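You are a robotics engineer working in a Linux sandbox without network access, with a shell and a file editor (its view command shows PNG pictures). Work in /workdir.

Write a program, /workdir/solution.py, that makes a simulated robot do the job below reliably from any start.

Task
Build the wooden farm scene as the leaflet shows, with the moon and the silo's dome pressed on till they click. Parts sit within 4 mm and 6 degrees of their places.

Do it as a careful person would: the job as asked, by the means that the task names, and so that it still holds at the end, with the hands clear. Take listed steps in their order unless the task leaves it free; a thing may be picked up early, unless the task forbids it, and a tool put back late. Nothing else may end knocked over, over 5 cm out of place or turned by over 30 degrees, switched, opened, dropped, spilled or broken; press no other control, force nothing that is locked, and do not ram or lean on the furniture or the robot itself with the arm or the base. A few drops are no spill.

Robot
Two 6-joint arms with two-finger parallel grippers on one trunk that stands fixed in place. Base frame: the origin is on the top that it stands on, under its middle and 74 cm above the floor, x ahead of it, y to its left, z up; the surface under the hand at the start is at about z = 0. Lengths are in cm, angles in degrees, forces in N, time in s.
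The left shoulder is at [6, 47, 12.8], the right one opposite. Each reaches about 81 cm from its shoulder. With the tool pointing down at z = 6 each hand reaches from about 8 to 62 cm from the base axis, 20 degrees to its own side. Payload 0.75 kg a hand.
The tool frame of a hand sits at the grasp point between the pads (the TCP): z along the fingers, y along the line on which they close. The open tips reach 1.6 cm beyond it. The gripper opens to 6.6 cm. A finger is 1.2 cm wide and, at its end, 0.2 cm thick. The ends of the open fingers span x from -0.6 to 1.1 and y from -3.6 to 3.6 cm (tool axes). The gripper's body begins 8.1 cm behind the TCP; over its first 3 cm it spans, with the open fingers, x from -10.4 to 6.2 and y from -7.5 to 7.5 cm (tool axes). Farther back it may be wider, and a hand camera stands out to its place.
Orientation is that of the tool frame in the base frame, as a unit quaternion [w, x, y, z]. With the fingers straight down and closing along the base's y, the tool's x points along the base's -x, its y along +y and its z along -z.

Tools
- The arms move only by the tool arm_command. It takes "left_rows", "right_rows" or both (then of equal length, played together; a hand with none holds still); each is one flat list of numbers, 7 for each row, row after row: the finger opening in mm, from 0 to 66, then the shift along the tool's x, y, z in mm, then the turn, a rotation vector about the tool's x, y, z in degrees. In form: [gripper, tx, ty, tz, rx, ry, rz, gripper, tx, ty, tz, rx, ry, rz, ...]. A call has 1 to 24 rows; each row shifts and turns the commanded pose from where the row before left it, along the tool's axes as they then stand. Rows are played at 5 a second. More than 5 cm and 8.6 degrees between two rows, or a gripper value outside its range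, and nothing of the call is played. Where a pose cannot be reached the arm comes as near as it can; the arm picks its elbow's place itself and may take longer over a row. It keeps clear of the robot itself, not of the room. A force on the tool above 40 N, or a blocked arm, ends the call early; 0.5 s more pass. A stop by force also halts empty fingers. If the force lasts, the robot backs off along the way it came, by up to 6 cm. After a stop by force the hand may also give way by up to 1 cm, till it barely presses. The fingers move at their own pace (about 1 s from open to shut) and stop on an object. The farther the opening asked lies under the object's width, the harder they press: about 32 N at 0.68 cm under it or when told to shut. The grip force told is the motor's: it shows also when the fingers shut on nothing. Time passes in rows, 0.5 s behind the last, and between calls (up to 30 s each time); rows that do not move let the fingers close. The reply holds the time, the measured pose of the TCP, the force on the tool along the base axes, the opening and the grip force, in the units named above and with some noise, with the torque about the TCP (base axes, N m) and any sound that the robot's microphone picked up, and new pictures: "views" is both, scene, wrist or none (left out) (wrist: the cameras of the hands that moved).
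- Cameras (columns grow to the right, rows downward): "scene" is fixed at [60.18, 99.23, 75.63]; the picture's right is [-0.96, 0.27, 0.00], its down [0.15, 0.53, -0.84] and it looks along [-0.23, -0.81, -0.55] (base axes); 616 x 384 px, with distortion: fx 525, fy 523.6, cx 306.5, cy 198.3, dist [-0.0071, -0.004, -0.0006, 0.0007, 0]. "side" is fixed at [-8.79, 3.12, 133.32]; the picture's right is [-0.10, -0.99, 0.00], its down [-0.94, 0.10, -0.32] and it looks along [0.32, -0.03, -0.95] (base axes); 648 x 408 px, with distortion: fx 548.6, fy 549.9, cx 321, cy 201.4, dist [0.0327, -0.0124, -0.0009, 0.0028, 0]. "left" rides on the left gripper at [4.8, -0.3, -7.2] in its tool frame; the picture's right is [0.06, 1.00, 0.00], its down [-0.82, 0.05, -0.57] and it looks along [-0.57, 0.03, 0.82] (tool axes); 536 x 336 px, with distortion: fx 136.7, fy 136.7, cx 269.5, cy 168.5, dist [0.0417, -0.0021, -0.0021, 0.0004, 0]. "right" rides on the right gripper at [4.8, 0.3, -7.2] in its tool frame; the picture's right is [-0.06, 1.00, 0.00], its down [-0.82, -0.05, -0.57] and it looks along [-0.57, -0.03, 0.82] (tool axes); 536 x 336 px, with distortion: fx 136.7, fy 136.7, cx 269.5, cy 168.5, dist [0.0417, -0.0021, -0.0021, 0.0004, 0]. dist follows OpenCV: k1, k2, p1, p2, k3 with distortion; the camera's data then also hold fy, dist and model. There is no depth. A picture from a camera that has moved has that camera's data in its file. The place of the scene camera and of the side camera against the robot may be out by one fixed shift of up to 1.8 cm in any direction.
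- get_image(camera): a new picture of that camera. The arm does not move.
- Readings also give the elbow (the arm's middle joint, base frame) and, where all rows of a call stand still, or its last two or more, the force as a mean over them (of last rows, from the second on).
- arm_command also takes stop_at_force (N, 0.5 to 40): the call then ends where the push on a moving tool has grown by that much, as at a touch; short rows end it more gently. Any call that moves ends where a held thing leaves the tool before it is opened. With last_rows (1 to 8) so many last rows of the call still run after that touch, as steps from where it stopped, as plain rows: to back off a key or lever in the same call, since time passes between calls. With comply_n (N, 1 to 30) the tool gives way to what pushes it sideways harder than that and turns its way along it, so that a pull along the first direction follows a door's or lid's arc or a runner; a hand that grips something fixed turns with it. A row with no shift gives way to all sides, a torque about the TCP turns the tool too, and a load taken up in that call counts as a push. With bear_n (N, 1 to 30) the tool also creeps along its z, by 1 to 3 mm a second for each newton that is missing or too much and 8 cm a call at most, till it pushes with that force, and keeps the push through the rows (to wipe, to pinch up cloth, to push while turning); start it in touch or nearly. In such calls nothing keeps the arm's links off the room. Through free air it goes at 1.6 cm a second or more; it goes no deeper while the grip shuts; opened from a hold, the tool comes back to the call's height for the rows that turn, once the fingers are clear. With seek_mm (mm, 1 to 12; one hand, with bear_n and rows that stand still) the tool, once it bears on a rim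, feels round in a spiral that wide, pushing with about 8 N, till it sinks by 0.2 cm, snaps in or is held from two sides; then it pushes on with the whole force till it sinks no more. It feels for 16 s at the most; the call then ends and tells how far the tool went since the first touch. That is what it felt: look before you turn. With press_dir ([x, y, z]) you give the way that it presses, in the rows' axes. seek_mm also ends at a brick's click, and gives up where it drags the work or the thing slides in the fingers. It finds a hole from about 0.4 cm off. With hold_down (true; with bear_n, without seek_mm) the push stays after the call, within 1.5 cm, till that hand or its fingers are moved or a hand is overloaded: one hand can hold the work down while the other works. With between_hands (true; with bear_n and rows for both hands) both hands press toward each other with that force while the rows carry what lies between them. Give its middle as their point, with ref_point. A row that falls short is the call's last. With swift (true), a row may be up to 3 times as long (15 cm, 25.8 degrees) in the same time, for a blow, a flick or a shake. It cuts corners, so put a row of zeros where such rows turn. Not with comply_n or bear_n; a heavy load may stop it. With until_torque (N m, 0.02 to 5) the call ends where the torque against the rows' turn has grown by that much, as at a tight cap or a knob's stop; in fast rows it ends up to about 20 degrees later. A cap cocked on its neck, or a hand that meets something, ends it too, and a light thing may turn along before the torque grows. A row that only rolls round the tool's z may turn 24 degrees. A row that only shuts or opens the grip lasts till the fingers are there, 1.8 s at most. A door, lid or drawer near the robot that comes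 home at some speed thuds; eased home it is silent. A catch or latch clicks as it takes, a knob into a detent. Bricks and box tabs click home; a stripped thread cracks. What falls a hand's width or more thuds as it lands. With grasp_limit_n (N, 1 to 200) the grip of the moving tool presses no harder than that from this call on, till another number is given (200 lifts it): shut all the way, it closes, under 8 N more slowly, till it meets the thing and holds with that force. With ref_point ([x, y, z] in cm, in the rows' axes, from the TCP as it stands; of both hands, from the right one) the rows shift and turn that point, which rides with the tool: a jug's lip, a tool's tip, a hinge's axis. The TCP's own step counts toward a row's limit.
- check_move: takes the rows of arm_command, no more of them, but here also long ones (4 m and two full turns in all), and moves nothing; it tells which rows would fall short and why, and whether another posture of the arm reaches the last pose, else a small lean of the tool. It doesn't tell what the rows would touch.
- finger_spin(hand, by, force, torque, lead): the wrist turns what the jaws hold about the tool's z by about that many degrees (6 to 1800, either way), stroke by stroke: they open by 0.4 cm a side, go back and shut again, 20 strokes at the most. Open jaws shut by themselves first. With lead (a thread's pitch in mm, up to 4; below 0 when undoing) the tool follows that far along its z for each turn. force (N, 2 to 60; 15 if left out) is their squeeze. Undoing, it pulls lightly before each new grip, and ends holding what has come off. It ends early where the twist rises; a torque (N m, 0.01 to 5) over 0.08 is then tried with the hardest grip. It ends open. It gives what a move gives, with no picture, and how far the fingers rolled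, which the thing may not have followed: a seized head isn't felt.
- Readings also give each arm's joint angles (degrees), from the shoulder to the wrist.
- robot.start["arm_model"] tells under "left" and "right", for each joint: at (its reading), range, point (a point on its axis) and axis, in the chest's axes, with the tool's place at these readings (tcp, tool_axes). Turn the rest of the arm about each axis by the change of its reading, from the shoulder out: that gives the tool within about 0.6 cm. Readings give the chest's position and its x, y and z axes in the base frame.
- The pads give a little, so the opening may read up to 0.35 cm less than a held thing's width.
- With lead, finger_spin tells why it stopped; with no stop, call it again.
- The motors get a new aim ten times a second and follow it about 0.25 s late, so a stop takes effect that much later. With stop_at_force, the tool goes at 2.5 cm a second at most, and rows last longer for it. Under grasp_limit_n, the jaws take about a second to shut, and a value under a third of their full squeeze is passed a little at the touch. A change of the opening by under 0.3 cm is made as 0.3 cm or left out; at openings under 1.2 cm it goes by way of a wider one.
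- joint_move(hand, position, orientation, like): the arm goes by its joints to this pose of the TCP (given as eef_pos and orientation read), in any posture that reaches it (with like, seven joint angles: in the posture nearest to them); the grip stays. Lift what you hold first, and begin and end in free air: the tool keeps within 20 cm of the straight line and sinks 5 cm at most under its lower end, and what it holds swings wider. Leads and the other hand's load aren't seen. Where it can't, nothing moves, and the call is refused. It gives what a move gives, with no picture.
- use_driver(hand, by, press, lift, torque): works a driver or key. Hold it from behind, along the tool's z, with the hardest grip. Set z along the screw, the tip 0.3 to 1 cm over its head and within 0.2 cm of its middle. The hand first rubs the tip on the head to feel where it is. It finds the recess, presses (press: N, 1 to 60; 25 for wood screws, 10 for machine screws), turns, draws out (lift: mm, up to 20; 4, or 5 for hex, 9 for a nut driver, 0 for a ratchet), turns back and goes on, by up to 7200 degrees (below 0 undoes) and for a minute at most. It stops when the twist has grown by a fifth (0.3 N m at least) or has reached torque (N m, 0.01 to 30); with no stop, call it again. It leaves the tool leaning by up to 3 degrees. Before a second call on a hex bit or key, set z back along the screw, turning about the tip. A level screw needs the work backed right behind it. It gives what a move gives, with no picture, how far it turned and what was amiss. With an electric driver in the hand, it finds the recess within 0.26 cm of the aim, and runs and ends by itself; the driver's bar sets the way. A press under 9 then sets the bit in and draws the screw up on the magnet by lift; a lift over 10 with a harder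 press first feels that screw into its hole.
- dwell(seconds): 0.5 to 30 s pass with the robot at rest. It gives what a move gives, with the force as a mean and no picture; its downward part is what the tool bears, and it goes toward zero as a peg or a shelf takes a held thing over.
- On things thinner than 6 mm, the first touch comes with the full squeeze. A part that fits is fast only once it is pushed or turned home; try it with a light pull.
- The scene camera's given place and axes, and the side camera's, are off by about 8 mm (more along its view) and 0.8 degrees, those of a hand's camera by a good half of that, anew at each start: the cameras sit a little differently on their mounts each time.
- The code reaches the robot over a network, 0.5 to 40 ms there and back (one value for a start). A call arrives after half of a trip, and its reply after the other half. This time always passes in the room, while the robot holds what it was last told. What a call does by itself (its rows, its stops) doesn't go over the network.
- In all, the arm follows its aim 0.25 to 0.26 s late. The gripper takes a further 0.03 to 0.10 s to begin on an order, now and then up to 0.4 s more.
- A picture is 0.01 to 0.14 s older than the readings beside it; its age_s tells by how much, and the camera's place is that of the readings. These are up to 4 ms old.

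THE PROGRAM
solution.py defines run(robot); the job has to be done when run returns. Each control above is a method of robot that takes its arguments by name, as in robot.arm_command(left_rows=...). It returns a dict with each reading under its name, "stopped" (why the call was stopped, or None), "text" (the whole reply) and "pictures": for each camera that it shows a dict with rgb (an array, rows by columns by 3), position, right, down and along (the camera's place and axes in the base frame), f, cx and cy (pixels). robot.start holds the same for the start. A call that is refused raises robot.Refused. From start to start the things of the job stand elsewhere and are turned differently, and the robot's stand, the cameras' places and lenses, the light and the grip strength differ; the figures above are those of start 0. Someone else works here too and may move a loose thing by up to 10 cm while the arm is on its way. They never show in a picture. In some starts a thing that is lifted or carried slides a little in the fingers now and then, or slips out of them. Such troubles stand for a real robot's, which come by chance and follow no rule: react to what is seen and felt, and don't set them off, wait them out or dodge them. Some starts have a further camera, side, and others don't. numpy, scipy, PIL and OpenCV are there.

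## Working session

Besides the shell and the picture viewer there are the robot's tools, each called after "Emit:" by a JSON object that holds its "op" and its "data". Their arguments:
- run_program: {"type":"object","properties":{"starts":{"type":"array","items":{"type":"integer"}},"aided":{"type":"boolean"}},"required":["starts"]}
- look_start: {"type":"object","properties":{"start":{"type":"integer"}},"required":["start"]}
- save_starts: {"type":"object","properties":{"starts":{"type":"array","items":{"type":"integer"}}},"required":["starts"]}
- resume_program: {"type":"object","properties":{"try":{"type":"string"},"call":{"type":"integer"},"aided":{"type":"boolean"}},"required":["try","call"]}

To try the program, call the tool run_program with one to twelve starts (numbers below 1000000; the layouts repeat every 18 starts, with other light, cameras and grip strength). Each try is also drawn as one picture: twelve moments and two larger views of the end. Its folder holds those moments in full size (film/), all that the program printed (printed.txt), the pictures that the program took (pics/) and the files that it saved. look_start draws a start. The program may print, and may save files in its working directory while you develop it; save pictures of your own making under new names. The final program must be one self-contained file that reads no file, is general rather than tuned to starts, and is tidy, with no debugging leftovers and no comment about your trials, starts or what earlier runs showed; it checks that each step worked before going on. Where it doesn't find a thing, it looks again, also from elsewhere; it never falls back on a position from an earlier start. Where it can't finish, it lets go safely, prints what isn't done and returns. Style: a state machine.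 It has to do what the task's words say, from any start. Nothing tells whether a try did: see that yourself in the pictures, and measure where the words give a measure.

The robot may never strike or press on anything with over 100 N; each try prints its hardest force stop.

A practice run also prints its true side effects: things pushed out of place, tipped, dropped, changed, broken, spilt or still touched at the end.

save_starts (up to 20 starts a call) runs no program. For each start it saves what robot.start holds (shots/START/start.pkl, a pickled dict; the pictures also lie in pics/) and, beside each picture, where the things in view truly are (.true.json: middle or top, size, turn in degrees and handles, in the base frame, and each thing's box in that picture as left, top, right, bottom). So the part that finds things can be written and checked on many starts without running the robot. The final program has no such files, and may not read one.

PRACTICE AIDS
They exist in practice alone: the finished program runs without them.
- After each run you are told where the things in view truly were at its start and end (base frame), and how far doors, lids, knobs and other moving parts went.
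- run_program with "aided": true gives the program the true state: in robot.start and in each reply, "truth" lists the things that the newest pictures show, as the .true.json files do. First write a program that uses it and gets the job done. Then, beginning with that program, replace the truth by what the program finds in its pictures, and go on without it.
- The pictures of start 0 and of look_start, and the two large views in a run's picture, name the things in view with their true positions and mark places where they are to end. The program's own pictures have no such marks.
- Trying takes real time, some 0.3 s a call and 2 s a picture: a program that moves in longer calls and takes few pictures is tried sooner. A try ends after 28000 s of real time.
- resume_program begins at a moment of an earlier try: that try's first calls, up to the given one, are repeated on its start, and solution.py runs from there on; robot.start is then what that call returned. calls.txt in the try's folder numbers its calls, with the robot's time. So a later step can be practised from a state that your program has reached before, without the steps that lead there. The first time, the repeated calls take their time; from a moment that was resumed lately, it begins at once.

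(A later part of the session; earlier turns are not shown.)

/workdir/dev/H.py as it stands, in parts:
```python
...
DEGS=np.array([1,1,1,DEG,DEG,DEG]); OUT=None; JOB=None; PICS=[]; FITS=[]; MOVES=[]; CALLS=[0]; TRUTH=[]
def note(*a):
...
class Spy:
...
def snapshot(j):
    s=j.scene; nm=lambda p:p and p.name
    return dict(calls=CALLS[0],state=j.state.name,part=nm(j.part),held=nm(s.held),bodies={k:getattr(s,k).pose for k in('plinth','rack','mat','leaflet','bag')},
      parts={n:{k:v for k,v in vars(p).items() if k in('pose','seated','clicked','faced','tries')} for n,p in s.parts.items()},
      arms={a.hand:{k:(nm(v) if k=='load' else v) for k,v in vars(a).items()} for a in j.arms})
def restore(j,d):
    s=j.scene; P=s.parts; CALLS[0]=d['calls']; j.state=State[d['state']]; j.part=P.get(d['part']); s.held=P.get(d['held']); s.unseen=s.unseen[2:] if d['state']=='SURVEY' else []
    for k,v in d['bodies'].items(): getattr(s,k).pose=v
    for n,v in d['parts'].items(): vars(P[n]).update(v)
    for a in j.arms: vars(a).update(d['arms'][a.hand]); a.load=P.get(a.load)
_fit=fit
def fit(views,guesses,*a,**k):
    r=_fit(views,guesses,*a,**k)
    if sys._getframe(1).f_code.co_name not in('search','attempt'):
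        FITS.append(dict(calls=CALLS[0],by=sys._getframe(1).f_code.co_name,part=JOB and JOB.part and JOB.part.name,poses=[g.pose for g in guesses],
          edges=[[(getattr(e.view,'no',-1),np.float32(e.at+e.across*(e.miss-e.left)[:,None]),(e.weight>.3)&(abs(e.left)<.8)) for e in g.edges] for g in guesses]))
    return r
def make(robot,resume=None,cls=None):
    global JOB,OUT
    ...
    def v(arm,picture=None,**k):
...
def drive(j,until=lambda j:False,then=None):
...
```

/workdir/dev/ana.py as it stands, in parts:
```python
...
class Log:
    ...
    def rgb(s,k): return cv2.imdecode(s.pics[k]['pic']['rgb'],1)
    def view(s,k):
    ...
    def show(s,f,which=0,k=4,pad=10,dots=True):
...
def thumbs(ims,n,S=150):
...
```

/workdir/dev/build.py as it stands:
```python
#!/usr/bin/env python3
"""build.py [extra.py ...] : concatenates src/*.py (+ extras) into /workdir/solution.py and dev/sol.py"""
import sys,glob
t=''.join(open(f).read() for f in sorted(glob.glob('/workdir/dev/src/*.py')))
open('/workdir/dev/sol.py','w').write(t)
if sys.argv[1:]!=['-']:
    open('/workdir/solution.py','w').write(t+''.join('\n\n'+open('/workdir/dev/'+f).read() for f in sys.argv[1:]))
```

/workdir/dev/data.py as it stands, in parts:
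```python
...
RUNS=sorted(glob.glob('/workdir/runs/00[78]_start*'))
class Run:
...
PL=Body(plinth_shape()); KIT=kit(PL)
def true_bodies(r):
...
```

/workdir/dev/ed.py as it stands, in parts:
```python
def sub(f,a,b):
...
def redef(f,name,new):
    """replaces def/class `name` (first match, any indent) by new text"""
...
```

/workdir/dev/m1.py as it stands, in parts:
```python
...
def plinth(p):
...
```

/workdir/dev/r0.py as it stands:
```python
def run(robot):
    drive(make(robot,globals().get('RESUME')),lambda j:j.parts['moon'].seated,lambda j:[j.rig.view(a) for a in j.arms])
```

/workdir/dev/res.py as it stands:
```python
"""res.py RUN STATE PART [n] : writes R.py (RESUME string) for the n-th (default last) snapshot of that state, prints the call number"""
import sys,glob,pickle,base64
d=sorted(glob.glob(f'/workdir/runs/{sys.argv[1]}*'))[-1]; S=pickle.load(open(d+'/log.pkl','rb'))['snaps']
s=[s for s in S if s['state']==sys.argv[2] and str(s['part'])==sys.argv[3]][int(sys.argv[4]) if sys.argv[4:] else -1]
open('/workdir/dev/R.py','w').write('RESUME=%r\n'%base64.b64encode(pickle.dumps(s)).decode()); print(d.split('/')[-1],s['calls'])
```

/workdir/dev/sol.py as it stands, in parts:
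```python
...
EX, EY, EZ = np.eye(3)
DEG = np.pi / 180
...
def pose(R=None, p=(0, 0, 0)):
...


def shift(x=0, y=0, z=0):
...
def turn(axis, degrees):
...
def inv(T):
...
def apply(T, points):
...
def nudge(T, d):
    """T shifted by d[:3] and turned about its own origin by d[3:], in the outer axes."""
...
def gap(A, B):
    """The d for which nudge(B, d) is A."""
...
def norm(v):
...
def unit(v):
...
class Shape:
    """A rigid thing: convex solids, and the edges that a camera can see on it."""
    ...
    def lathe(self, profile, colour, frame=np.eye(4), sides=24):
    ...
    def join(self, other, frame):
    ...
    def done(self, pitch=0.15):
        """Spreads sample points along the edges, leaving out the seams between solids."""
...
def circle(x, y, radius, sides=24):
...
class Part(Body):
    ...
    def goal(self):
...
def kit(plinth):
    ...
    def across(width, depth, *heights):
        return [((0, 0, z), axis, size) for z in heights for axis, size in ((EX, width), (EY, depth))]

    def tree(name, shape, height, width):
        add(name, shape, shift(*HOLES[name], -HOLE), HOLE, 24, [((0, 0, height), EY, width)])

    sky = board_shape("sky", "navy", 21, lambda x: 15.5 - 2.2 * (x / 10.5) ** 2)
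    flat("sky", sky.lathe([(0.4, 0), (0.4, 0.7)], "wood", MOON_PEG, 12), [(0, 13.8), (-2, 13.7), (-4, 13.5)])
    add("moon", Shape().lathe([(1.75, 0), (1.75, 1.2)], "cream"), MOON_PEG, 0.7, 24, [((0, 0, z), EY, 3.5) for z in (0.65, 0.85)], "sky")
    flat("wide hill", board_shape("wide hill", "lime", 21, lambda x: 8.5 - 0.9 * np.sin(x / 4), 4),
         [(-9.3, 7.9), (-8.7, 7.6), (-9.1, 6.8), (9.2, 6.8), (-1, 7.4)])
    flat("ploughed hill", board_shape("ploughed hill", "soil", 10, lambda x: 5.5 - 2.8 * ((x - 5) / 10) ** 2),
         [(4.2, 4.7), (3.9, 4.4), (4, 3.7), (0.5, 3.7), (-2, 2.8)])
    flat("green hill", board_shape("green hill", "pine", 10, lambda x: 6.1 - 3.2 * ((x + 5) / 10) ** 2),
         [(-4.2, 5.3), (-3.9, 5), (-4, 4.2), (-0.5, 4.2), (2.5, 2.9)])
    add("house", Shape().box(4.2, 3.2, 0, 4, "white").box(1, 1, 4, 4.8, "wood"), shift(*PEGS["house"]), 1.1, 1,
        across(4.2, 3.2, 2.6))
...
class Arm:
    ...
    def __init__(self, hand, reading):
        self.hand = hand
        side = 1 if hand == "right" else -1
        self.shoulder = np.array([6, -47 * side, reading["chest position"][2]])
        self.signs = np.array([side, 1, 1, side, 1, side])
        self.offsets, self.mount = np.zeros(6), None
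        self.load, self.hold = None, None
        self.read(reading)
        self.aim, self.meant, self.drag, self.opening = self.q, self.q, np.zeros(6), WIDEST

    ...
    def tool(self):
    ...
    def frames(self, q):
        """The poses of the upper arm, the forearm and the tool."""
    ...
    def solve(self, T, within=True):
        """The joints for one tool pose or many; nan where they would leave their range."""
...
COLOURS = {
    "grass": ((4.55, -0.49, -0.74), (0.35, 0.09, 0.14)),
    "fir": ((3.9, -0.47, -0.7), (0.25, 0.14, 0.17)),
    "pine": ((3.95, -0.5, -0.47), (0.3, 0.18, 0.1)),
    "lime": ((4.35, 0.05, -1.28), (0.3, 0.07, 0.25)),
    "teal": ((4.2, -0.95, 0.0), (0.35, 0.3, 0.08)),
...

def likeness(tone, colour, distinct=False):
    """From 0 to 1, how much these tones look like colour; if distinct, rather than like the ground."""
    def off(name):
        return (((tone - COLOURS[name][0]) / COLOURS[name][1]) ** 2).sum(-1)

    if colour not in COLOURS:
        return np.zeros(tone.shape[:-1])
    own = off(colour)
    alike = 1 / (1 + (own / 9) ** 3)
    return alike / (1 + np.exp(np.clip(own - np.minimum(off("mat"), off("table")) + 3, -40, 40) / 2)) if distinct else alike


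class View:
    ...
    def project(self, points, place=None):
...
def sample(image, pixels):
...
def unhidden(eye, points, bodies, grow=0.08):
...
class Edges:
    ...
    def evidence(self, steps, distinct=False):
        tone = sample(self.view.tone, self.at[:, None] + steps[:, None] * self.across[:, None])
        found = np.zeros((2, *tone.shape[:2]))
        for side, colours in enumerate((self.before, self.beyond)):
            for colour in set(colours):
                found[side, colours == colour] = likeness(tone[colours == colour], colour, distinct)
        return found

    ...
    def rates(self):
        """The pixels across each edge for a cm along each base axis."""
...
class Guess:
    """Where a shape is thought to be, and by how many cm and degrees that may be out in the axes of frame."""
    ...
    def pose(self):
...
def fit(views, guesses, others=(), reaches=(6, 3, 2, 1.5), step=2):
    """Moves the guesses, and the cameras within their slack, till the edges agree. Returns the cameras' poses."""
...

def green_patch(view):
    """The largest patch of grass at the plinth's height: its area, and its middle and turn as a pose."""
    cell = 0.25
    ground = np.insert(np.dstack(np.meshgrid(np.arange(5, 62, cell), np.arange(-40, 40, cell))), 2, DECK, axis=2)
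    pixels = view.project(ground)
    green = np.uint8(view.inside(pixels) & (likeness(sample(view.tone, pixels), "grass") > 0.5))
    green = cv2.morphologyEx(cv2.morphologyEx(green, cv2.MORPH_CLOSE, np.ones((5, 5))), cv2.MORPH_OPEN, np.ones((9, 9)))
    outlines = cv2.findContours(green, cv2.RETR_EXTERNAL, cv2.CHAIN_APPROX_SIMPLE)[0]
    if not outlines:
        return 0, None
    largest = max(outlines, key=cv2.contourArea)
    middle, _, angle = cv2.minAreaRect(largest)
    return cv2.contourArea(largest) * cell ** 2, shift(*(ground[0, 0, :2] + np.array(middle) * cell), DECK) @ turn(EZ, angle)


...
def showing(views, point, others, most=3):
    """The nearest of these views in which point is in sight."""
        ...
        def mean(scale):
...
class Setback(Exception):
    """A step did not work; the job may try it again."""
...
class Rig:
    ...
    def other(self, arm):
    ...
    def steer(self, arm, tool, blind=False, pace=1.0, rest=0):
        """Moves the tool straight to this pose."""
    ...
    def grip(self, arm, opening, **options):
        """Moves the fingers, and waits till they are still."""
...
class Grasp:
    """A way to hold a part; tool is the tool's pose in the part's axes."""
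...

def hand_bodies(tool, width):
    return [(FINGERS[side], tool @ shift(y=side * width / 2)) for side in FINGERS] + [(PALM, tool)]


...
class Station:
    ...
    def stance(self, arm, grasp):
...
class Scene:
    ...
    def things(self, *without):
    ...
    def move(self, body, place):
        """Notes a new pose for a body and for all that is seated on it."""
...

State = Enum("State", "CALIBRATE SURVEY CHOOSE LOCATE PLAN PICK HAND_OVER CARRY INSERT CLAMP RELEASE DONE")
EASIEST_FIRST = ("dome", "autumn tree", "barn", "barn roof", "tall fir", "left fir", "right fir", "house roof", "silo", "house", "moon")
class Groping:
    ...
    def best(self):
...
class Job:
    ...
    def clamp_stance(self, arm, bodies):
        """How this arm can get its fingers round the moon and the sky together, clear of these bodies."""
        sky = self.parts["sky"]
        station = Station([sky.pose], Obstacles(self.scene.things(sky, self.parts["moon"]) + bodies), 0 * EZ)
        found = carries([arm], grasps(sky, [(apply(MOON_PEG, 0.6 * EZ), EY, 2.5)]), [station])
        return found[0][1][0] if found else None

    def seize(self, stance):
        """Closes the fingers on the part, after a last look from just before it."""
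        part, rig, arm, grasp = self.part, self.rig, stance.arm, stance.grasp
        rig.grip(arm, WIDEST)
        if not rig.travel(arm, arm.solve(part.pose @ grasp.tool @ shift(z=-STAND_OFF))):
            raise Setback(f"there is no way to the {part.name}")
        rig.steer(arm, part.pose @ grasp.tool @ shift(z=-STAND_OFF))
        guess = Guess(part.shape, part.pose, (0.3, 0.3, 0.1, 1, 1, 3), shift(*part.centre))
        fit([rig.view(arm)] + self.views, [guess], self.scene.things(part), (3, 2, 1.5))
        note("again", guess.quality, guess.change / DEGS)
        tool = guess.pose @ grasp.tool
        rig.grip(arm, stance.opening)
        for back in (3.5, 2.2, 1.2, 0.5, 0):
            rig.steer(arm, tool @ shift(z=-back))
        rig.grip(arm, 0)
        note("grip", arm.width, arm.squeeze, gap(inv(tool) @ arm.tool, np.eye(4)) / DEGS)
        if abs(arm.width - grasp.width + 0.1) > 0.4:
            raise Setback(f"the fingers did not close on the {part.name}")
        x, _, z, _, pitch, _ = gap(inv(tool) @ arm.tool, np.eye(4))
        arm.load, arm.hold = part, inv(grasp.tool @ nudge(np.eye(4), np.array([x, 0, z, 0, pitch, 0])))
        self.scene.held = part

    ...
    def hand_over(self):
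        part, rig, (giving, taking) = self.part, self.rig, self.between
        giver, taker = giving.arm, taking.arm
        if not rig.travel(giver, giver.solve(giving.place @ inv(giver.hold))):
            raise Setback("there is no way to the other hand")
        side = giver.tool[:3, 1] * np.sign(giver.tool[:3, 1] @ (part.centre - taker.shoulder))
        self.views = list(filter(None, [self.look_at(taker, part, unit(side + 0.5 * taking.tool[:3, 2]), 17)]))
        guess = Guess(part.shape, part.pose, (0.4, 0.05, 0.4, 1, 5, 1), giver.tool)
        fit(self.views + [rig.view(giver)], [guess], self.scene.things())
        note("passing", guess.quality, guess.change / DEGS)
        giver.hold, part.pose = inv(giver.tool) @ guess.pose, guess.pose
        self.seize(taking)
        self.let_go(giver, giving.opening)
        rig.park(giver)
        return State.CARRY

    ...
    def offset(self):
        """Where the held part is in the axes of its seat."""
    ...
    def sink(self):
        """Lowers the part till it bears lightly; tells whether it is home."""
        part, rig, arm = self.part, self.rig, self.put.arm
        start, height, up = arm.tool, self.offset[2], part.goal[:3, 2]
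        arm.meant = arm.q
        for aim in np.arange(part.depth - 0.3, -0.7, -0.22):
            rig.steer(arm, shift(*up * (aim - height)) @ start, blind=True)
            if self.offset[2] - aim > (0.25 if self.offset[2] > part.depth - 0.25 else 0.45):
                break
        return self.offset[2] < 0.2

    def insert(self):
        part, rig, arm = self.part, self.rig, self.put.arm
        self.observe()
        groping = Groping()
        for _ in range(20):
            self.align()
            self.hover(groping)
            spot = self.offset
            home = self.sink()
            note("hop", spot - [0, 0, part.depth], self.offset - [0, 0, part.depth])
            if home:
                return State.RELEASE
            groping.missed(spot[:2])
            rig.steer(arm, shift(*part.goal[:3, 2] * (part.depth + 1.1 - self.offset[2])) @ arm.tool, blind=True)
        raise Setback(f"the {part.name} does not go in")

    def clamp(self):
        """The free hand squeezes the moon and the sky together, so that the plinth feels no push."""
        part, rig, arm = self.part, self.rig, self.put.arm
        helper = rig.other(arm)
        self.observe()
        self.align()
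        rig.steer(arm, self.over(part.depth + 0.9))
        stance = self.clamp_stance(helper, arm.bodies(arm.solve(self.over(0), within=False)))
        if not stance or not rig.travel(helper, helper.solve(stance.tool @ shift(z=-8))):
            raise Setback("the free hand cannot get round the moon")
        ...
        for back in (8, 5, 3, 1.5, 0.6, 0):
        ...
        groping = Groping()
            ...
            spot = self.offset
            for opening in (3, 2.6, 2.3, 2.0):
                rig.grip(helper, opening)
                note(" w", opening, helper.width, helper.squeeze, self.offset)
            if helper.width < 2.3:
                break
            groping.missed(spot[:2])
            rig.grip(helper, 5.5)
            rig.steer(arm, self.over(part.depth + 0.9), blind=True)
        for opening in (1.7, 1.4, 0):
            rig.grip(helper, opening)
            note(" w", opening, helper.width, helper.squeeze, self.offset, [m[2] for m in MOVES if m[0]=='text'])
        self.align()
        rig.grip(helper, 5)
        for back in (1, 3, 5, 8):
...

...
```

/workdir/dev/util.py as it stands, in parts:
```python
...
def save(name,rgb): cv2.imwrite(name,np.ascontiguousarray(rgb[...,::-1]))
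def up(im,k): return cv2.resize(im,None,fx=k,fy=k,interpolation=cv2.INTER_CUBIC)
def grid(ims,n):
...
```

```bash
cd /workdir/dev; ./n | cut -c1-190 | tail -n +10 | head -40; cat > x.py <<'E'
from ana import *
L=Log(); save('/tmp/a.png',thumbs(L.show(L.fits[-2],k=4,pad=35)+L.show(L.fits[-1],k=4,pad=35)[1:]+[up(L.rgb(k)[80:240,190:350],2)[::-1,::-1] for k in (-2,-1)],5,240))
E
python3 x.py
```

```text
align 0.27 0.75 [-0.61 -0.01 -0.45 -0.06 7.73 0.04] [-0.3 -0.12 0.32 0.13]
 under 0.63 [-0.21 -0.07 -0.14 0.61 0.17 0.27]
clamp 0.96 26.88 [ 3.18 -0.9 13.43]
align 0.16 0.87 [ 0.23 0.11 0.1 -0.89 0.93 0. ] [ 0.19 0.06 -0.22 0.35]
 under 0.53 [ 0.06 -0.06 0.12 -0.58 0.25 0.4 ]
 w 3 3.01 0.10 [ 0.06 -0.06 0.83]
 w 2.60 2.76 3.30 [ 0.14 -0.1 0.74]
 w 2.30 2.64 7.30 [ 0.13 -0.11 0.77]
 w 2.00 2.51 12.10 [ 0.12 -0.11 0.79]
align 0.28 0.92 [-0.46 0. -0.22 0.02 15.69 -0.12] [-0.03 0.07 0.01 -0.12]
 under 0.51 [-0.04 -0.07 0.02 -0.13 0.13 0.12]
STOPPED 196 stopped in row 4 (right hand): the force on the tool passed its limit at 40 N (the readings are from after the stop); the commanded pose is now the measured one
 ~~~~~~^^
 File "solution.py", line 1374, in step
 self.state = getattr(self, self.state.name.lower())()
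 ~~~~~~~~~~~~~~~~~~~~~~~~~~~~~~~~~~~~~~^^
 File "solution.py", line 1630, in clamp
 self.hover(groping)
 ~~~~~~~~~~^^^^^^^^^
 File "solution.py", line 1579, in hover
 rig.steer(arm, self.over(part.depth + height, *spot))
 ~~~~~~~~~^^^^^^^^^^^^^^^^^^^^^^^^^^^^^^^^^^^^^^^^^^^^
 File "solution.py", line 1064, in steer
 self.follow(arm, path, blind, pace + 1, rest)
 ~~~~~~~~~~~^^^^^^^^^^^^^^^^^^^^^^^^^^^^^^^^^^
 File "solution.py", line 1704, in f
 try: follow(arm,path,blind,*a,**k)
 ~~~~~~^^^^^^^^^^^^^^^^^^^^^^^
 File "solution.py", line 1054, in follow
 raise Setback(f"the {arm.hand} arm was stopped on its way")
<run_path>.Setback: the right arm was stopped on its way
```

View /tmp/a.png

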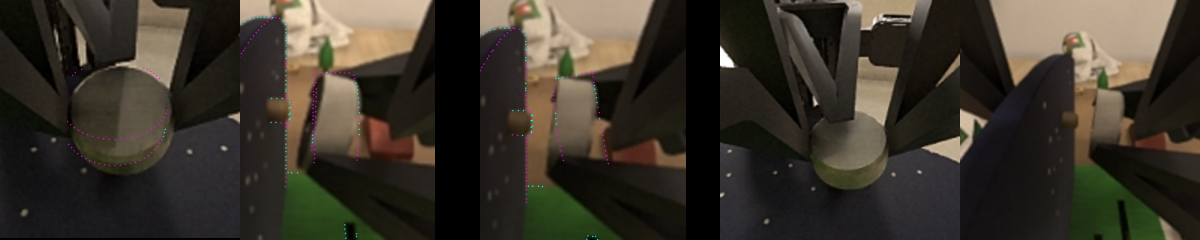

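```bash
cd /workdir/dev; python3 - <<'E'
from ed import *
redef('d','likeness','''
def likeness(tone, colour, distinct=False, shaded=False):
    """From 0 to 1, how much these tones look like colour: if distinct, rather than like the ground; if shaded, in any light."""
    def off(name):
        apart, spread = tone - COLOURS[name][0], np.array(COLOURS[name][1])
        if shaded:
            spread = spread + np.clip(-apart[..., :1], 0.1, 1) * [0.3, 0.06, 0.08]
        return ((apart / spread) ** 2).sum(-1)

    if colour not in COLOURS:
        return np.zeros(tone.shape[:-1])
    own = off(colour)
    alike = 1 / (1 + (own / 9) ** 3)
    return alike / (1 + np.exp(np.clip(own - np.minimum(off("mat"), off("table")) + 3, -40, 40) / 2)) if distinct else alike
''')
sub('d','colour, distinct)\n        return found','colour, distinct, not distinct)\n        return found')
sub('b','lathe([(1.75, 0), (1.75, 1.2)], "cream")','lathe([(1.6, 0), (1.7, 0.1), (1.7, 1.05), (1.55, 1.2)], "cream")')
sub('b','EY, 3.5) for','EY, 3.4) for')
sub('h','EY, 2.5)]','EY, 4.2)]')
E
python3 build.py -; cat > x.py <<'E'
from ana import *
ims=[]
for run in ('017','018','019'):
  L=Log(run)
  for f in [f for f in L.fits if f['by']=='align'][:2]:
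    vs=[L.view(e[0]) for e in f['edges'][0]]; j=L.j; p=j.part; a=j.arms[1]; vs[0].slack,vs[1].slack=(.01,.03),(.1,.2)
    if run=='019': p.pose=a.tool@L.pics[[g for g in L.fits if g['by']=='align'][0]['edges'][0][0][0]]['snap']['arms']['right']['hold']
    g=Guess(p.shape,p.pose,(0.4,0.05,0.4,1,5,1),a.tool); fit(vs,[g],j.scene.things(),(3,3,2,1.5)); print(run,g.quality,g.change/DEGS); ims+=L.show(FITS[-1],k=4,pad=6)
save('/tmp/a.png',thumbs(ims,6,190))
E
python3 x.py
```

```text
017 0.7365168084527607 [ 0.22 -0.03 -0.33  1.5  -4.48 -0.33]
017 0.7549923878182409 [ 0.27  0.02 -0.22  0.8  -6.25 -0.23]
018 0.7151560688060231 [ 0.24 -0.09 -0.3   0.08 -4.14 -0.25]
018 0.7703984563912285 [ 0.14 -0.03 -0.3  -0.9  -2.1  -0.34]
019 0.6602384780282643 [ 0.23 -0.03 -0.34  2.63 -4.46 -0.28]
019 0.5440980607733698 [ 0.23 -0.04 -0.34  2.41 -4.14 -0.21]
```

View /tmp/a.png

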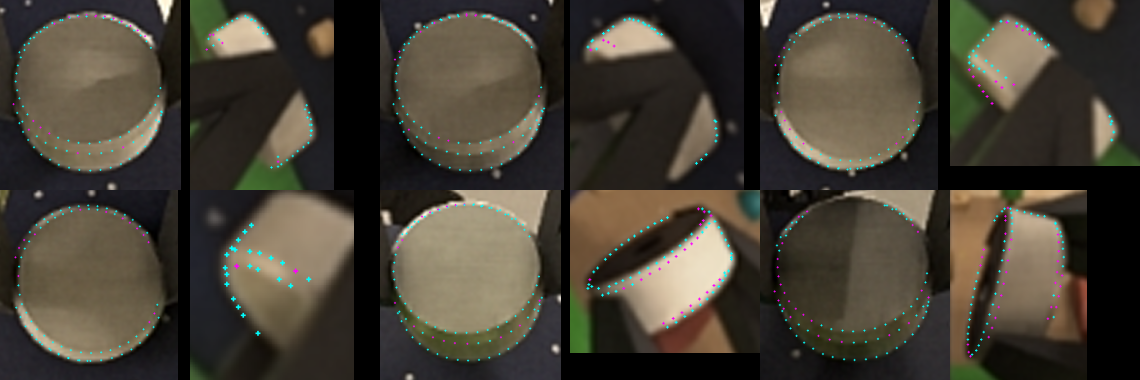

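```bash
cd /workdir/dev; cat > sfit.py <<'E'
"""refine(make, params, sets): joint fit of shape parameters and poses. sets from gather(runs, part names)"""
from ana import *
def gather(runs,names,by=('locate','seize','align','hand_over'),per=1):
    S=[]
    for run in runs:
        L=Log(run); n={}
        for f in L.fits:
            k=f['part'],f['by']
            if f['part'] in names and f['by'] in by and n.get(k,0)<per:
                n[k]=n.get(k,0)+1; vs=[L.view(e[0]) for e in f['edges'][0]][::-1]; vs[-1]=L.view(vs[-1].no); sc=L.j.scene
                S.append(dict(L=L,views=vs,T=f['poses'][0],others=sc.things(sc.parts[f['part']])))
    return S
def refine(mk,P,S,free=None,its=(3,3,2,2,1.5,1.5),prior=.15,show=8,size=150):
    P=dict(P); free=free or list(P); P0=dict(P)
    ends=lambda P:np.array([e[:2] for e in mk(**P).edges])
    for reach in its:
        sh=mk(**P).done(); E0=ends(P); D=np.array([(ends({**P,k:P[k]+1e-3})-E0)/1e-3 for k in free]); H=np.eye(len(free))/prior**2; b=np.array([P0[k]-P[k] for k in free])/prior**2; Q=[]
        for s in S:
            g=Guess(sh,s['T'],(.5,.5,.5,8,8,8),shift(*apply(s['T'],sh.centre))); fit(s['views'],[g],s['others'],(reach,reach,2),1); s['T']=g.pose; s['f']=FITS[-1]; Q.append(g.quality); n=len(g.edges); A=[];r=[];w=[]
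            for m,e in enumerate(g.edges):
                if not len(e.at): continue
                i=norm(e.own[:,None]-sh.points).argmin(1); d=D[:,sh.edge[i]]; d=d[:,:,0]+(d[:,:,1]-d[:,:,0])*sh.share[i][:,None]; R=e.rates(); J=np.zeros((len(i),6+6*n))
                J[:,:6]=np.c_[R,np.cross(e.world-g.pose[:3,3],R)]; J[:,6+6*m:12+6*m]=np.c_[R,np.cross(e.world-e.place[:3,3],R)]
                A.append(np.c_[((d@g.pose[:3,:3].T)*R).sum(2).T,J]); r.append(e.left); w.append(e.weight/(1+(e.left/(reach/3))**2)**2/.6**2)
            A=np.vstack(A); r=np.concatenate(r); w=np.concatenate(w); k=len(free); M=A.T@(A*w[:,None]); v=A.T@(w*r)
            M[k:,k:]+=np.diag(np.r_[[.5]*3,[8*DEG]*3,([.04]*3+[.15*DEG]*3)*n]**-2.); X=M[:k,k:]@np.linalg.inv(M[k:,k:]); H+=M[:k,:k]-X@M[k:,:k]; b+=v[:k]
        for k,d in zip(free,np.linalg.solve(H,b)): P[k]+=d
    print(' '.join(f'{k}={P[k]:.2f}({e*100:.0f})' for k,e in zip(free,np.sqrt(np.diag(np.linalg.inv(H))))),np.array(Q))
    ims=sorted([i for s in S for i in s['L'].show(s['f'],k=4,pad=5)],key=lambda i:-i.size)[:show]
    return P,thumbs(ims,show,size)
E
cat > x.py <<'E'
from sfit import *
mk=lambda r,h,b,c:Shape().lathe([(r,0),(r,h-b),(r-c,h)],'cream')
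P,im=refine(mk,dict(r=1.8,h=1.2,b=.15,c=.15),gather(['017','018'],['moon'],('seize','align'),2)+gather(['019'],['moon'],('seize','align')),show=6,size=190); save('/tmp/a.png',im)
E
python3 x.py
```

```text
r=1.68(1) h=1.26(2) b=0.13(3) c=0.04(1) [0.71 0.76 0.77 0.8  0.72 0.71 0.77 0.38]
```

View /tmp/a.png

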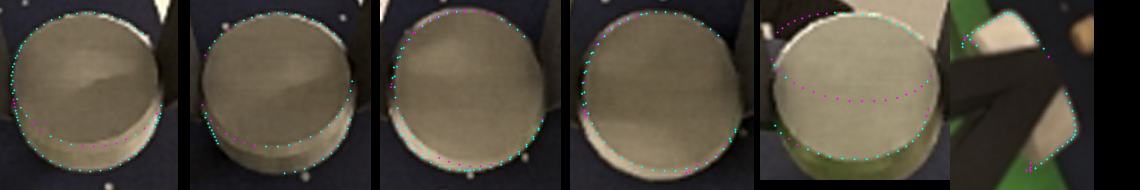

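```bash
cd /workdir/dev; python3 - <<'E'
from ed import *
sub('b','[(1.6, 0), (1.7, 0.1), (1.7, 1.05), (1.55, 1.2)]','[(1.7, 0), (1.7, 1.12), (1.64, 1.25)]')
sub('d','''def green_patch(view):
''','''def best_fit(views, shape, starts, spread, others, frame=None):
    """The best of the fits from these poses, by colour first or by contrast alone."""
    guesses = []
    for start, reaches in itertools.product(starts, ((3, 3, 2, 1.5), (8, 5, 3, 2, 1.5))):
        guesses.append(Guess(shape, start, spread, shift(*apply(start, shape.centre)) if frame is None else frame))
        fit(views, guesses[-1:], others, reaches)
    return max(guesses, key=lambda guess: guess.quality)


def green_patch(view):
''')
redef('h','align','''
    def find_in_hand(self, arm, views):
        """Measures how the part lies in this hand. Returns a guess that may be refined further."""
        part, loose = self.part, (0.4, 0.04, 0.4, 0.7, 5, 0.7)
        for reach in (0.3, 0.9):
            slides = [shift(x, 0, z) for x, z in [(0, 0), *circle(0, 0, reach, 6)]] + [turn(EY, k * 20 * reach) for k in (-2, -1, 1, 2)]
            guess = best_fit(views, part.shape, [arm.tool @ slide @ arm.hold for slide in slides], loose, self.scene.things(), arm.tool)
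            if guess.quality > 0.5:
                break
        note("in hand", guess.quality, guess.expected, gap(inv(arm.tool) @ guess.pose @ inv(arm.hold), np.eye(4)) / DEGS)
        if guess.quality < 0.35:
            raise Setback(f"the {part.name} is not seen in the hand")
        arm.hold = squared(inv(arm.tool) @ guess.pose, arm.hold)
        part.pose = arm.tool @ arm.hold
        return Guess(part.shape, part.pose, loose, arm.tool)

    def align(self):
        """Measures, with both cameras, the held part against what it goes onto."""
        part, arm, scene = self.part, self.put.arm, self.scene
        views = [self.rig.view(arm), self.rig.view(self.rig.other(arm))]
        views[0].slack, views[1].slack = (0.01, 0.03), (0.1, 0.25)
        held = self.find_in_hand(arm, views)
        under = {self.plinth: Guess(self.plinth.shape, self.plinth.pose, (0.4, 0.4, 0.15, 0.3, 0.3, 1))}
        under.setdefault(part.carrier, Guess(part.carrier.shape, part.carrier.pose, (0.2, 0.2, 0.1, 3, 0.3, 1), part.carrier.pose))
        fit(views, list(under.values()), scene.things(*under) + [(part.shape, part.pose)], (8, 5, 3, 3))
        fit(views, [held, *under.values()], scene.things(*under), (3, 2, 1.5))
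        note("align", held.quality, held.change / DEGS, *[x for g in under.values() for x in (g.quality, g.change / DEGS)][-2:])
        for body, guess in under.items():
            scene.move(body, guess.pose)
        arm.hold, part.pose = inv(arm.tool) @ held.pose, held.pose
''')
sub('f','''def hand_bodies(''','''def squared(hold, former):
    """The hold nearest to this one that the former can become by sliding and turning between the pads."""
    x, _, z, _, pitch, _ = gap(hold @ inv(former), np.eye(4))
    return shift(x, 0, z) @ turn(EY, pitch / DEG) @ former


def hand_bodies(''')
sub('h','''        x, _, z, _, pitch, _ = gap(inv(tool) @ arm.tool, np.eye(4))
        arm.load, arm.hold = part, inv(grasp.tool @ nudge(np.eye(4), np.array([x, 0, z, 0, pitch, 0])))
''','''        arm.load, arm.grasp, arm.hold = part, grasp, squared(inv(arm.tool) @ guess.pose, inv(grasp.tool))
''')
sub('h','squared(inv(arm.tool) @ guess.pose, arm.hold)','squared(inv(arm.tool) @ guess.pose, inv(arm.grasp.tool))')
sub('c','self.load, self.hold = None, None','self.load = self.grasp = self.hold = None')
sub('h','''        guess = Guess(part.shape, part.pose, (0.4, 0.05, 0.4, 1, 5, 1), giver.tool)
        fit(self.views + [rig.view(giver)], [guess], self.scene.things())
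        note("passing", guess.quality, guess.change / DEGS)
        giver.hold, part.pose = inv(giver.tool) @ guess.pose, guess.pose
''','''        self.find_in_hand(giver, self.views + [rig.view(giver)])
''')
sub('h','rig.grip(helper, 5.5)','rig.grip(helper, stance.opening)')
sub('H.py',"(nm(v) if k=='load' else v) for k,v in vars(a).items()}","(nm(v) if k=='load' else v and vars(v) if k=='grasp' else v) for k,v in vars(a).items()}")
sub('H.py',"a.load=P.get(a.load)","a.load=P.get(a.load); a.grasp=Grasp(a.grasp['tool'],a.grasp['pinch']) if isinstance(a.grasp,dict) else None")
sub('H.py',"""    if sys._getframe(1).f_code.co_name not in('search','attempt'):
        FITS.append(dict(calls=CALLS[0],by=sys._getframe(1).f_code.co_name,""","""    if sys._getframe(1).f_code.co_name not in('search','attempt','best_fit'): keep(guesses)
    return r
_best_fit=best_fit
def best_fit(*a,**k):
    g=_best_fit(*a,**k); keep([g]); return g
def keep(guesses):
        FITS.append(dict(calls=CALLS[0],by=sys._getframe(2).f_code.co_name,""")
sub('H.py',"""for g in guesses]))
    return r
""","""for g in guesses]))
""")
E
python3 build.py H.py R.py r0.py
```

```text
(no output)
```

Emit:
{"op": "resume_program", "data": {"try": "016_start18", "call": 129}}

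```text
start 18: the program ran to its end; ended at 307 s after 85 calls; force stops 0; side effects: none; picture: runs/020_start18/film.png
truly, at the start (base frame, cm): farm plinth middle [30.0, -2.0, 2.5], turned -90.0 degrees; night sky panel middle [46.6, 25.0, 8.4], turned -90.0 degrees; wide hill middle [39.5, 25.0, 5.3], turned -90.0 degrees; dark green hill middle [33.0, 31.5, 3.7], turned -90.0 degrees; ploughed hill middle [33.0, 18.5, 3.4], turned -90.0 degrees; picket fence middle [26.5, 31.0, 2.6], turned -90.0 degrees; picket fence middle [26.5, 20.0, 2.6], turned -90.0 degrees; wooden cow middle [20.0, 25.4, 3.0], turned -90.0 degrees; tall fir middle [46.6, -12.7, 5.0], turned 48.0 degrees; short fir middle [42.6, -41.9, 4.0], turned 111.0 degrees; short fir middle [33.8, -35.8, 4.0], turned 10.0 degrees; autumn tree middle [52.7, -31.8, 1.1], turned 115.0 degrees; wooden barn middle [44.3, -1.8, 2.8], turned -126.0 degrees; barn roof middle [28.0, -22.0, 2.1], turned -90.0 degrees; wooden house middle [41.1, -24.8, 3.0], turned -169.0 degrees; house roof middle [22.0, -30.6, 2.1], turned -144.0 degrees
truly, at the end (base frame, cm): farm plinth middle [29.9, -2.0, 2.5], turned -90.0 degrees; night sky panel middle [37.0, -2.0, 9.6], turned -90.0 degrees; wide hill middle [39.5, 25.0, 5.3], turned -90.0 degrees; dark green hill middle [33.0, 31.5, 3.7], turned -90.0 degrees; ploughed hill middle [33.0, 18.5, 3.4], turned -90.0 degrees; picket fence middle [26.5, 31.0, 2.6], turned -90.0 degrees; picket fence middle [26.5, 20.0, 2.6], turned -90.0 degrees; wooden cow middle [20.0, 25.3, 3.0], turned -90.0 degrees; tall fir middle [46.6, -12.7, 5.0], turned 48.0 degrees; short fir middle [42.6, -41.9, 4.0], turned 111.0 degrees; short fir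 middle [33.8, -35.8, 4.0], turned 10.0 degrees; autumn tree middle [52.7, -31.8, 1.0], turned 116.0 degrees; wooden barn middle [44.3, -1.8, 2.8], turned -126.0 degrees; barn roof middle [28.0, -22.0, 2.1], turned -90.0 degrees; wooden house middle [41.1, -24.8, 3.0], turned -169.0 degrees; house roof middle [22.0, -30.6, 2.1], turned -144.0 degrees
```

```bash
cd /workdir/dev; ./n | cut -c1-190 | tail -n +10 | head -40; cat > x.py <<'E'
from ana import *
L=Log(); save('/tmp/a.png',thumbs(L.show(L.fits[-4],k=4,pad=35)+L.show(L.fits[-1],k=4,pad=35)[1:]+[up(L.rgb(k)[80:240,190:350],2)[::-1,::-1] for k in (-2,-1)],5,240))
E
python3 x.py
```

```text
in hand 0.68 111 [-0.15 -0.07 0.06 0.24 1.2 0.02]
align 0.67 [ 0.01 -0.07 -0.05 0.31 0.12 -0.05] 0.76 [-0.2 -0.17 -0. -0.21 0.39 0.53]
clamp 0.92 26.64 [ 3.18 -0.9 13.43]
in hand 0.59 90 [-0.07 -0.01 0.05 -0.55 3.28 0.24]
align 0.53 [ 0.04 -0.03 -0.1 0.64 -0.51 -0.21] 0.53 [-0.01 0.01 -0. 0.03 0.06 -0.03]
 w 3 3.01 0.10 [-0.02 -0.01 0.83]
 w 2.60 2.60 0.00 [ 0.01 -0.01 0.79]
 w 2.30 2.42 2.50 [ 0.1 -0.02 0.71]
 w 2.00 2.08 1.80 [ 0.14 -0.03 0.67]
 w 1.70 1.98 7.50 [ 0.14 -0.03 0.66] []
 w 1.40 1.86 12.30 [ 0.15 -0.04 0.64] []
 w 0 1.74 23.90 [ 0.17 -0.03 0.61] [['heard: snap']]
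in hand 0.68 71 [-0.01 -0.04 0.17 0.26 0.39 -0.01]
align 0.63 [ 0. -0.07 -0.02 0.35 0.42 -0.06] 0.48 [ 0.05 -0.13 0.04 1.98 0.28 0.08]
== RELEASE moon call 205 cpu 6
```

View /tmp/a.png

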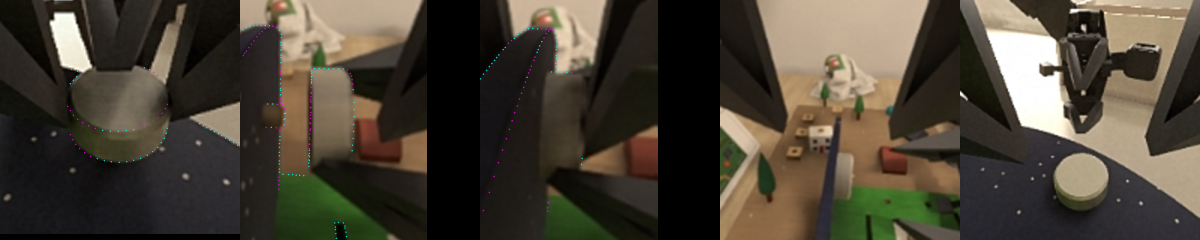

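```bash
cd /workdir/dev; python3 - <<'E'
from ed import *
sub('b','(1.7, 1.12), (1.64, 1.25)','(1.7, 1.1), (1.64, 1.22)')
sub('h','''            for opening in (3, 2.6, 2.3, 2.0):
                rig.grip(helper, opening)
                note(" w", opening, helper.width, helper.squeeze, self.offset)
''','''            for opening in (2.8, 2.4, 2.05):
                rig.grip(helper, opening)
            note("hop", spot - [0, 0, part.depth], helper.width)
''')
sub('h','''        for opening in (1.7, 1.4, 0):
            rig.grip(helper, opening)
            note(" w", opening, helper.width, helper.squeeze, self.offset, [m[2] for m in MOVES if m[0]=='text'])
        self.align()
''','''        rig.steer(arm, shift(*-0.35 * part.goal[:3, 2]) @ arm.tool, blind=True)
        rig.grip(helper, 0)
        note("clamped", helper.width, helper.squeeze, "snap" in rig.heard)
''')
sub('h','''        return self.offset[2] < 0.2
''','''        return self.offset[2] < (0.45 if part.name == "dome" else 0.2)
''')
sub('h','''            if home:
                return State.RELEASE
''','''            if home:
                return State.PRESS if part.name == "dome" else State.RELEASE
''')
sub('h','INSERT CLAMP','INSERT PRESS CLAMP')
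sub('h','''    def clamp(self):
''','''    def press(self):
        rig, arm = self.rig, self.put.arm
        rig.heard = ""
        for _ in range(12):
            rig.steer(arm, shift(z=-0.25) @ arm.frames(arm.meant)[-1], blind=True)
            note("press", self.offset, arm.lag, arm.force)
            if "snap" in rig.heard:
                break
        return State.RELEASE

    def clamp(self):
''')
E
cat > r0.py <<'E'
def run(robot):
    drive(make(robot,globals().get('RESUME')))
E
python3 res.py 020 CHOOSE moon; python3 build.py H.py R.py r0.py
```

```text
020_start18 212
```

Emit:
{"op": "resume_program", "data": {"try": "020_start18", "call": 212}}

```text
start 18: the program ran to its end; ended at 783 s after 352 calls; force stops 0; side effects: none; picture: runs/021_start18/film.png
truly, at the start (base frame, cm): farm plinth middle [30.0, -2.0, 2.5], turned -90.0 degrees; night sky panel middle [46.6, 25.0, 8.4], turned -90.0 degrees; wide hill middle [39.5, 25.0, 5.3], turned -90.0 degrees; dark green hill middle [33.0, 31.5, 3.7], turned -90.0 degrees; ploughed hill middle [33.0, 18.5, 3.4], turned -90.0 degrees; picket fence middle [26.5, 31.0, 2.6], turned -90.0 degrees; picket fence middle [26.5, 20.0, 2.6], turned -90.0 degrees; wooden cow middle [20.0, 25.4, 3.0], turned -90.0 degrees; tall fir middle [46.6, -12.7, 5.0], turned 48.0 degrees; short fir middle [42.6, -41.9, 4.0], turned 111.0 degrees; short fir middle [33.8, -35.8, 4.0], turned 10.0 degrees; autumn tree middle [52.7, -31.8, 1.1], turned 115.0 degrees; wooden barn middle [44.3, -1.8, 2.8], turned -126.0 degrees; barn roof middle [28.0, -22.0, 2.1], turned -90.0 degrees; wooden house middle [41.1, -24.8, 3.0], turned -169.0 degrees; house roof middle [22.0, -30.6, 2.1],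 turned -144.0 degrees
truly, at the end (base frame, cm): farm plinth middle [29.9, -2.0, 2.5], turned -90.0 degrees; night sky panel middle [37.4, -2.0, 9.7], turned -90.0 degrees; wide hill middle [35.2, -2.0, 6.6], turned -90.0 degrees; dark green hill middle [33.1, 3.5, 5.0], turned -90.0 degrees; ploughed hill middle [33.1, -7.5, 4.7], turned -90.0 degrees; picket fence middle [26.5, 31.0, 2.6], turned -90.0 degrees; picket fence middle [26.5, 20.0, 2.6], turned -90.0 degrees; wooden cow middle [20.0, 25.3, 3.0], turned -90.0 degrees; tall fir middle [46.6, -12.7, 5.0], turned 48.0 degrees; short fir middle [42.6, -41.9, 4.0], turned 111.0 degrees; short fir middle [33.8, -35.8, 4.0], turned 10.0 degrees; autumn tree middle [52.7, -31.8, 1.0], turned 116.0 degrees; wooden barn middle [44.3, -1.8, 2.8], turned -126.0 degrees; barn roof middle [28.0, -22.0, 2.1], turned -90.0 degrees; wooden house middle [28.5, -7.2, 5.6], turned 89.0 degrees; house roof middle [22.0, -30.6, 2.1], turned -144.0 degrees
```

```bash
cd /workdir/dev; ./n | grep -v '^== [CPRI]' | cut -c1-150 | head -70
```

```text
== LOCATE wide hill call 212 cpu 1
located 0.81 [-0.54 -0.11 -0.09 -0. -0.01 0.01]
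plan ['left'] 4.92 72.15 2.80 1.10
again 0.78 [ 0. 0.02 -0.01 0.26 0.15 0.22]
grip 0.56 24.00 [ 0.05 -0.07 0.07 0.04 -0.09 0.2 ]
in hand 0.81 443 [-0.13 -0.05 0.18 -0.56 0.2 0.95]
align 0.79 [ 0.08 -0.08 -0.19 -0.76 -0.17 1.2 ] 0.92 [ 0.09 0.03 -0.05 0.13 0.11 0.01]
hop [-0.04 -0.16 0.02] [ 0.05 0.02 -0.01]
in hand 0.82 435 [-0.11 0.04 0.09 0.49 0.41 -0.56]
align 0.78 [-0.01 -0.04 -0.07 -0.33 0.07 0.54] 0.91 [ 0.06 -0.04 0.05 0.04 -0.05 -0.02]
hop [-0.1 0.18 -0. ] [-0.04 0.14 -0.05]
in hand 0.83 434 [ 0.02 0.01 0.09 0.23 -0.16 -0.02]
align 0.77 [-0.03 -0.03 -0.13 -0.24 0.18 0.44] 0.91 [-0.05 0.06 -0.02 0.03 0.05 -0.03]
hop [-0.01 -0.03 0.17] [ 0.08 0.06 -1.01]
== LOCATE ploughed hill call 286 cpu 7
located 0.90 [-0.51 -0.1 0.03 -0. 0.01 0. ]
plan ['left', 'right'] 5.74 63.05 2.80 1.10
again 0.88 [ 0. 0.02 -0.01 -0.09 0.01 0.07]
grip 0.50 23.80 [ 0.06 0.05 0.05 -0.23 0.12 0.08]
== HAND_OVER ploughed hill call 315 cpu 10
in hand 0.84 246 [0.04 0.04 0.09 0.25 0.46 0.02]
again 0.70 [-0.27 0.25 -0.08 -0.04 -0. 1.22]
grip 0.50 23.30 [-0.15 0.04 0.02 -0.13 -0.42 -0.18]
in hand 0.87 215 [ 0.08 -0.07 -0.18 0.49 -0.56 -0.17]
align 0.81 [ 0. -0.08 0.01 -0.21 0.16 -0.38] 0.89 [ 0.04 -0.06 0.05 -0.21 0.03 0.28]
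hop [ 0.02 -0.04 0.14] [-0.1 0.11 -1.18]
== LOCATE green hill call 374 cpu 12
located 0.79 [-0.64 -0.13 -0.04 -0. -0. 0.01]
plan ['left'] 4.13 63.17 2.80 1.10
again 0.76 [ 0.01 0.01 0.04 0.31 -0.12 0.17]
grip 0.50 24.00 [-0.06 -0.02 0.14 -0.34 -0.06 0.19]
in hand 0.77 289 [ 0.25 -0.05 -0.03 -0.31 -0.31 0.2 ]
align 0.73 [-0.23 -0.04 0.01 -0.22 -0.23 0.4 ] 0.88 [-0.04 0.02 -0.07 0.1 -0.11 -0.14]
hop [-0.01 -0.02 0.08] [ 0.17 -0.04 -0.09]
in hand 0.76 285 [ 0.23 -0.03 -0.02 0.01 0.03 0. ]
align 0.68 [-0.21 -0.03 0.03 0.04 -0.13 0.24] 0.90 [ 0.03 0.02 0.06 0.09 -0.04 0.03]
hop [0.04 0.06 0.17] [ 0.09 0.02 -1.35]
== LOCATE house call 442 cpu 17
located 0.80 [0.09 0. 0.07 0.01 0. 0. ]
plan ['right'] 1.38 9.05 6.40 6.40
again 0.88 [-0.05 -0.03 0.02 -0.53 -0.15 -0.01]
grip 4.09 23.60 [-0.01 -0.07 0.16 0.26 0.19 0.22]
in hand 0.82 243 [-0.05 -0.07 -0.03 0.26 0.09 0.24]
align 0.75 [ 0.06 -0.04 -0.08 -0.42 1.56 -0.24] 0.88 [-0.01 0.02 -0.12 -0.31 -0.37 -0.42]
hop [0.03 0.01 0.22] [ 0.01 0.07 -1.09]
== LOCATE silo call 496 cpu 21
located 0.82 [ 0.03 -0.06 0.07 -0.01 0.01 0.09]
plan ['right'] 1.37 9.43 4.80 4.80
again 0.87 [-0. -0.05 0.01 -0.09 -0.1 0.45]
grip 2.45 23.60 [ 0.04 0.03 0.1 -0.07 0.08 -0.02]
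in hand 0.74 141 [ 0.07 -0.07 -0.02 -1.02 0.98 -0.33]
align 0.71 [-0.02 -0.08 0.01 -0.95 -0.45 -0.31] 0.90 [-0.12 -0.02 0.03 -0.05 0.02 -0.05]
hop [0.02 0.04 0.15] [-0.03 0.11 -1.13]
== LOCATE barn call 553 cpu 24
located 0.73 [-0.05 0.01 -0.09 -0.01 0. -0.01]
Traceback (most recent call last):
 File "solution.py", line 1756, in drive
 note(f'== {j.state.name} {j.part and j.part.name} call {CALLS[0]} cpu {time.process_time():.0f}'); j.step()
 ~~~~~~^^
 File "solution.py", line 1392, in step
 self.state = getattr(self, self.state.name.lower())()
 ~~~~~~~~~~~~~~~~~~~~~~~~~~~~~~~~~~~~~~^^
 File "solution.py", line 1477, in plan
 raise Setback(f"no hand can bring the {part.name} to its place")
<run_path>.Setback: no hand can bring the barn to its place
```

```bash
cd /workdir/dev; cat > x.py <<'E'
from ana import *
L=Log('021'); ims=[]
for n,w,d,h in (('house',4.2,3.2,4),('barn',5,3.6,3.6)):
    F=[f for f in L.fits if f['part']==n and f['by'] in('locate','seize','find_in_hand')]
    for k in range(4):
        W,D=(w,d) if k%2==0 else (d,w); best=(0,None)
        for f in F:
            for e in f['edges'][0]:
                v=L.view(e[0]); T=f['poses'][0]@turn(EZ,90*k); X,Z=np.meshgrid(np.arange(-3,3,.025),np.arange(5,-.5,-.025)); P=apply(T,np.dstack([X,0*X-D/2,Z]))
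                r=v.pose[:3,3]-P.mean((0,1)); s=-(unit(r)@T[:3,1])/norm(r)
                if s>best[0]: best=s,sample(L.rgb(e[0]),v.project(P))
        if best[1] is not None:
            im=best[1].copy(); im[::40,::4]=255; im[::4,::40]=255; ims.append(im)
save('/tmp/a.png',grid(ims,4))
E
python3 x.py
```

```text
(no output)
```

View /tmp/a.png

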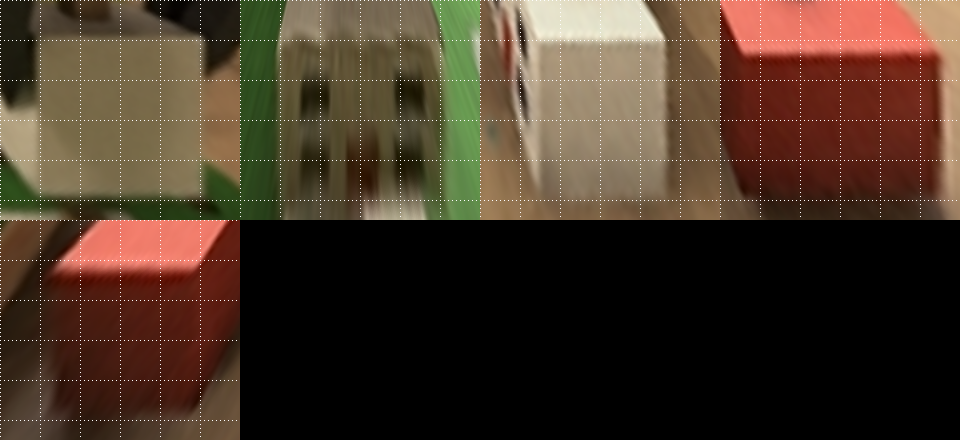

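```bash
cd /workdir/dev; cat > x.py <<'E'
from data import *
A={'house':[],'barn':[]}; DATA=[]
for d in RUNS:
    r=Run(d); vs=r.views('near','survey'); B=true_bodies(r)
    for n,sh,T in B:
        if n in A:
            oth=[(s,r.X@t) for m,s,t in B if m!=n]+[(PL.shape,r.P)]; T=r.X@T; nv=showing(vs,apply(T,sh.centre),oth,5); T=best_fit(nv,sh,[T],(.5,.5,.2,1,1,3),oth).pose; D=3.2 if n=='house' else 3.6; DATA.append((d,n,T))
            X,Z=np.meshgrid(np.arange(-3,3,.02),np.arange(4.5,-.5,-.02)); P=apply(T,np.dstack([X,0*X-D/2,Z]))
            for v in nv:
                q=v.pose[:3,3]-P.mean((0,1)); s=-(unit(q)@T[:3,1])/norm(q)
                if s>.022 and unhidden(v.pose[:3,3],P[50:200:30,70:230:30].reshape(-1,3),v.screens+oth).all(): A[n].append(sample(v.tone,v.project(P)))
pickle.dump(DATA,open('/tmp/fr.pkl','wb')); ims=[]
for n,a in A.items():
    m=np.median(a,0); print(n,len(a),[m[int((4.5-z)/.02),int((x+3)/.02)].round(2) for x,z in ((0,3.2),(1.2,2.7),(0,1),(1,1.2),(1.9,1.2))])
    for c in (0,1):
        im=np.dstack([cv2.normalize(m[...,c],None,0,255,cv2.NORM_MINMAX).astype('u1')]*3); im[25::50,::4]=(255,0,0); im[::4,::50]=(255,0,0); ims.append(im)
save('/tmp/a.png',grid(ims,4))
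E
python3 x.py
```

```text
house 1 [array([ 4.6 ,  0.12, -0.22], dtype=float32), array([3.35, 0.14, 0.03], dtype=float32), array([ 3.52,  1.02, -0.37], dtype=float32), array([3.19, 0.1 , 0.05], dtype=float32), array([ 4.44,  0.13, -0.21], dtype=float32)]
barn 2 [array([ 3.96,  1.13, -0.46], dtype=float32), array([ 4.26,  0.74, -0.27], dtype=float32), array([ 4.18,  0.62, -0.26], dtype=float32), array([ 4.28,  0.58, -0.22], dtype=float32), array([ 3.83,  0.98, -0.3 ], dtype=float32)]
```

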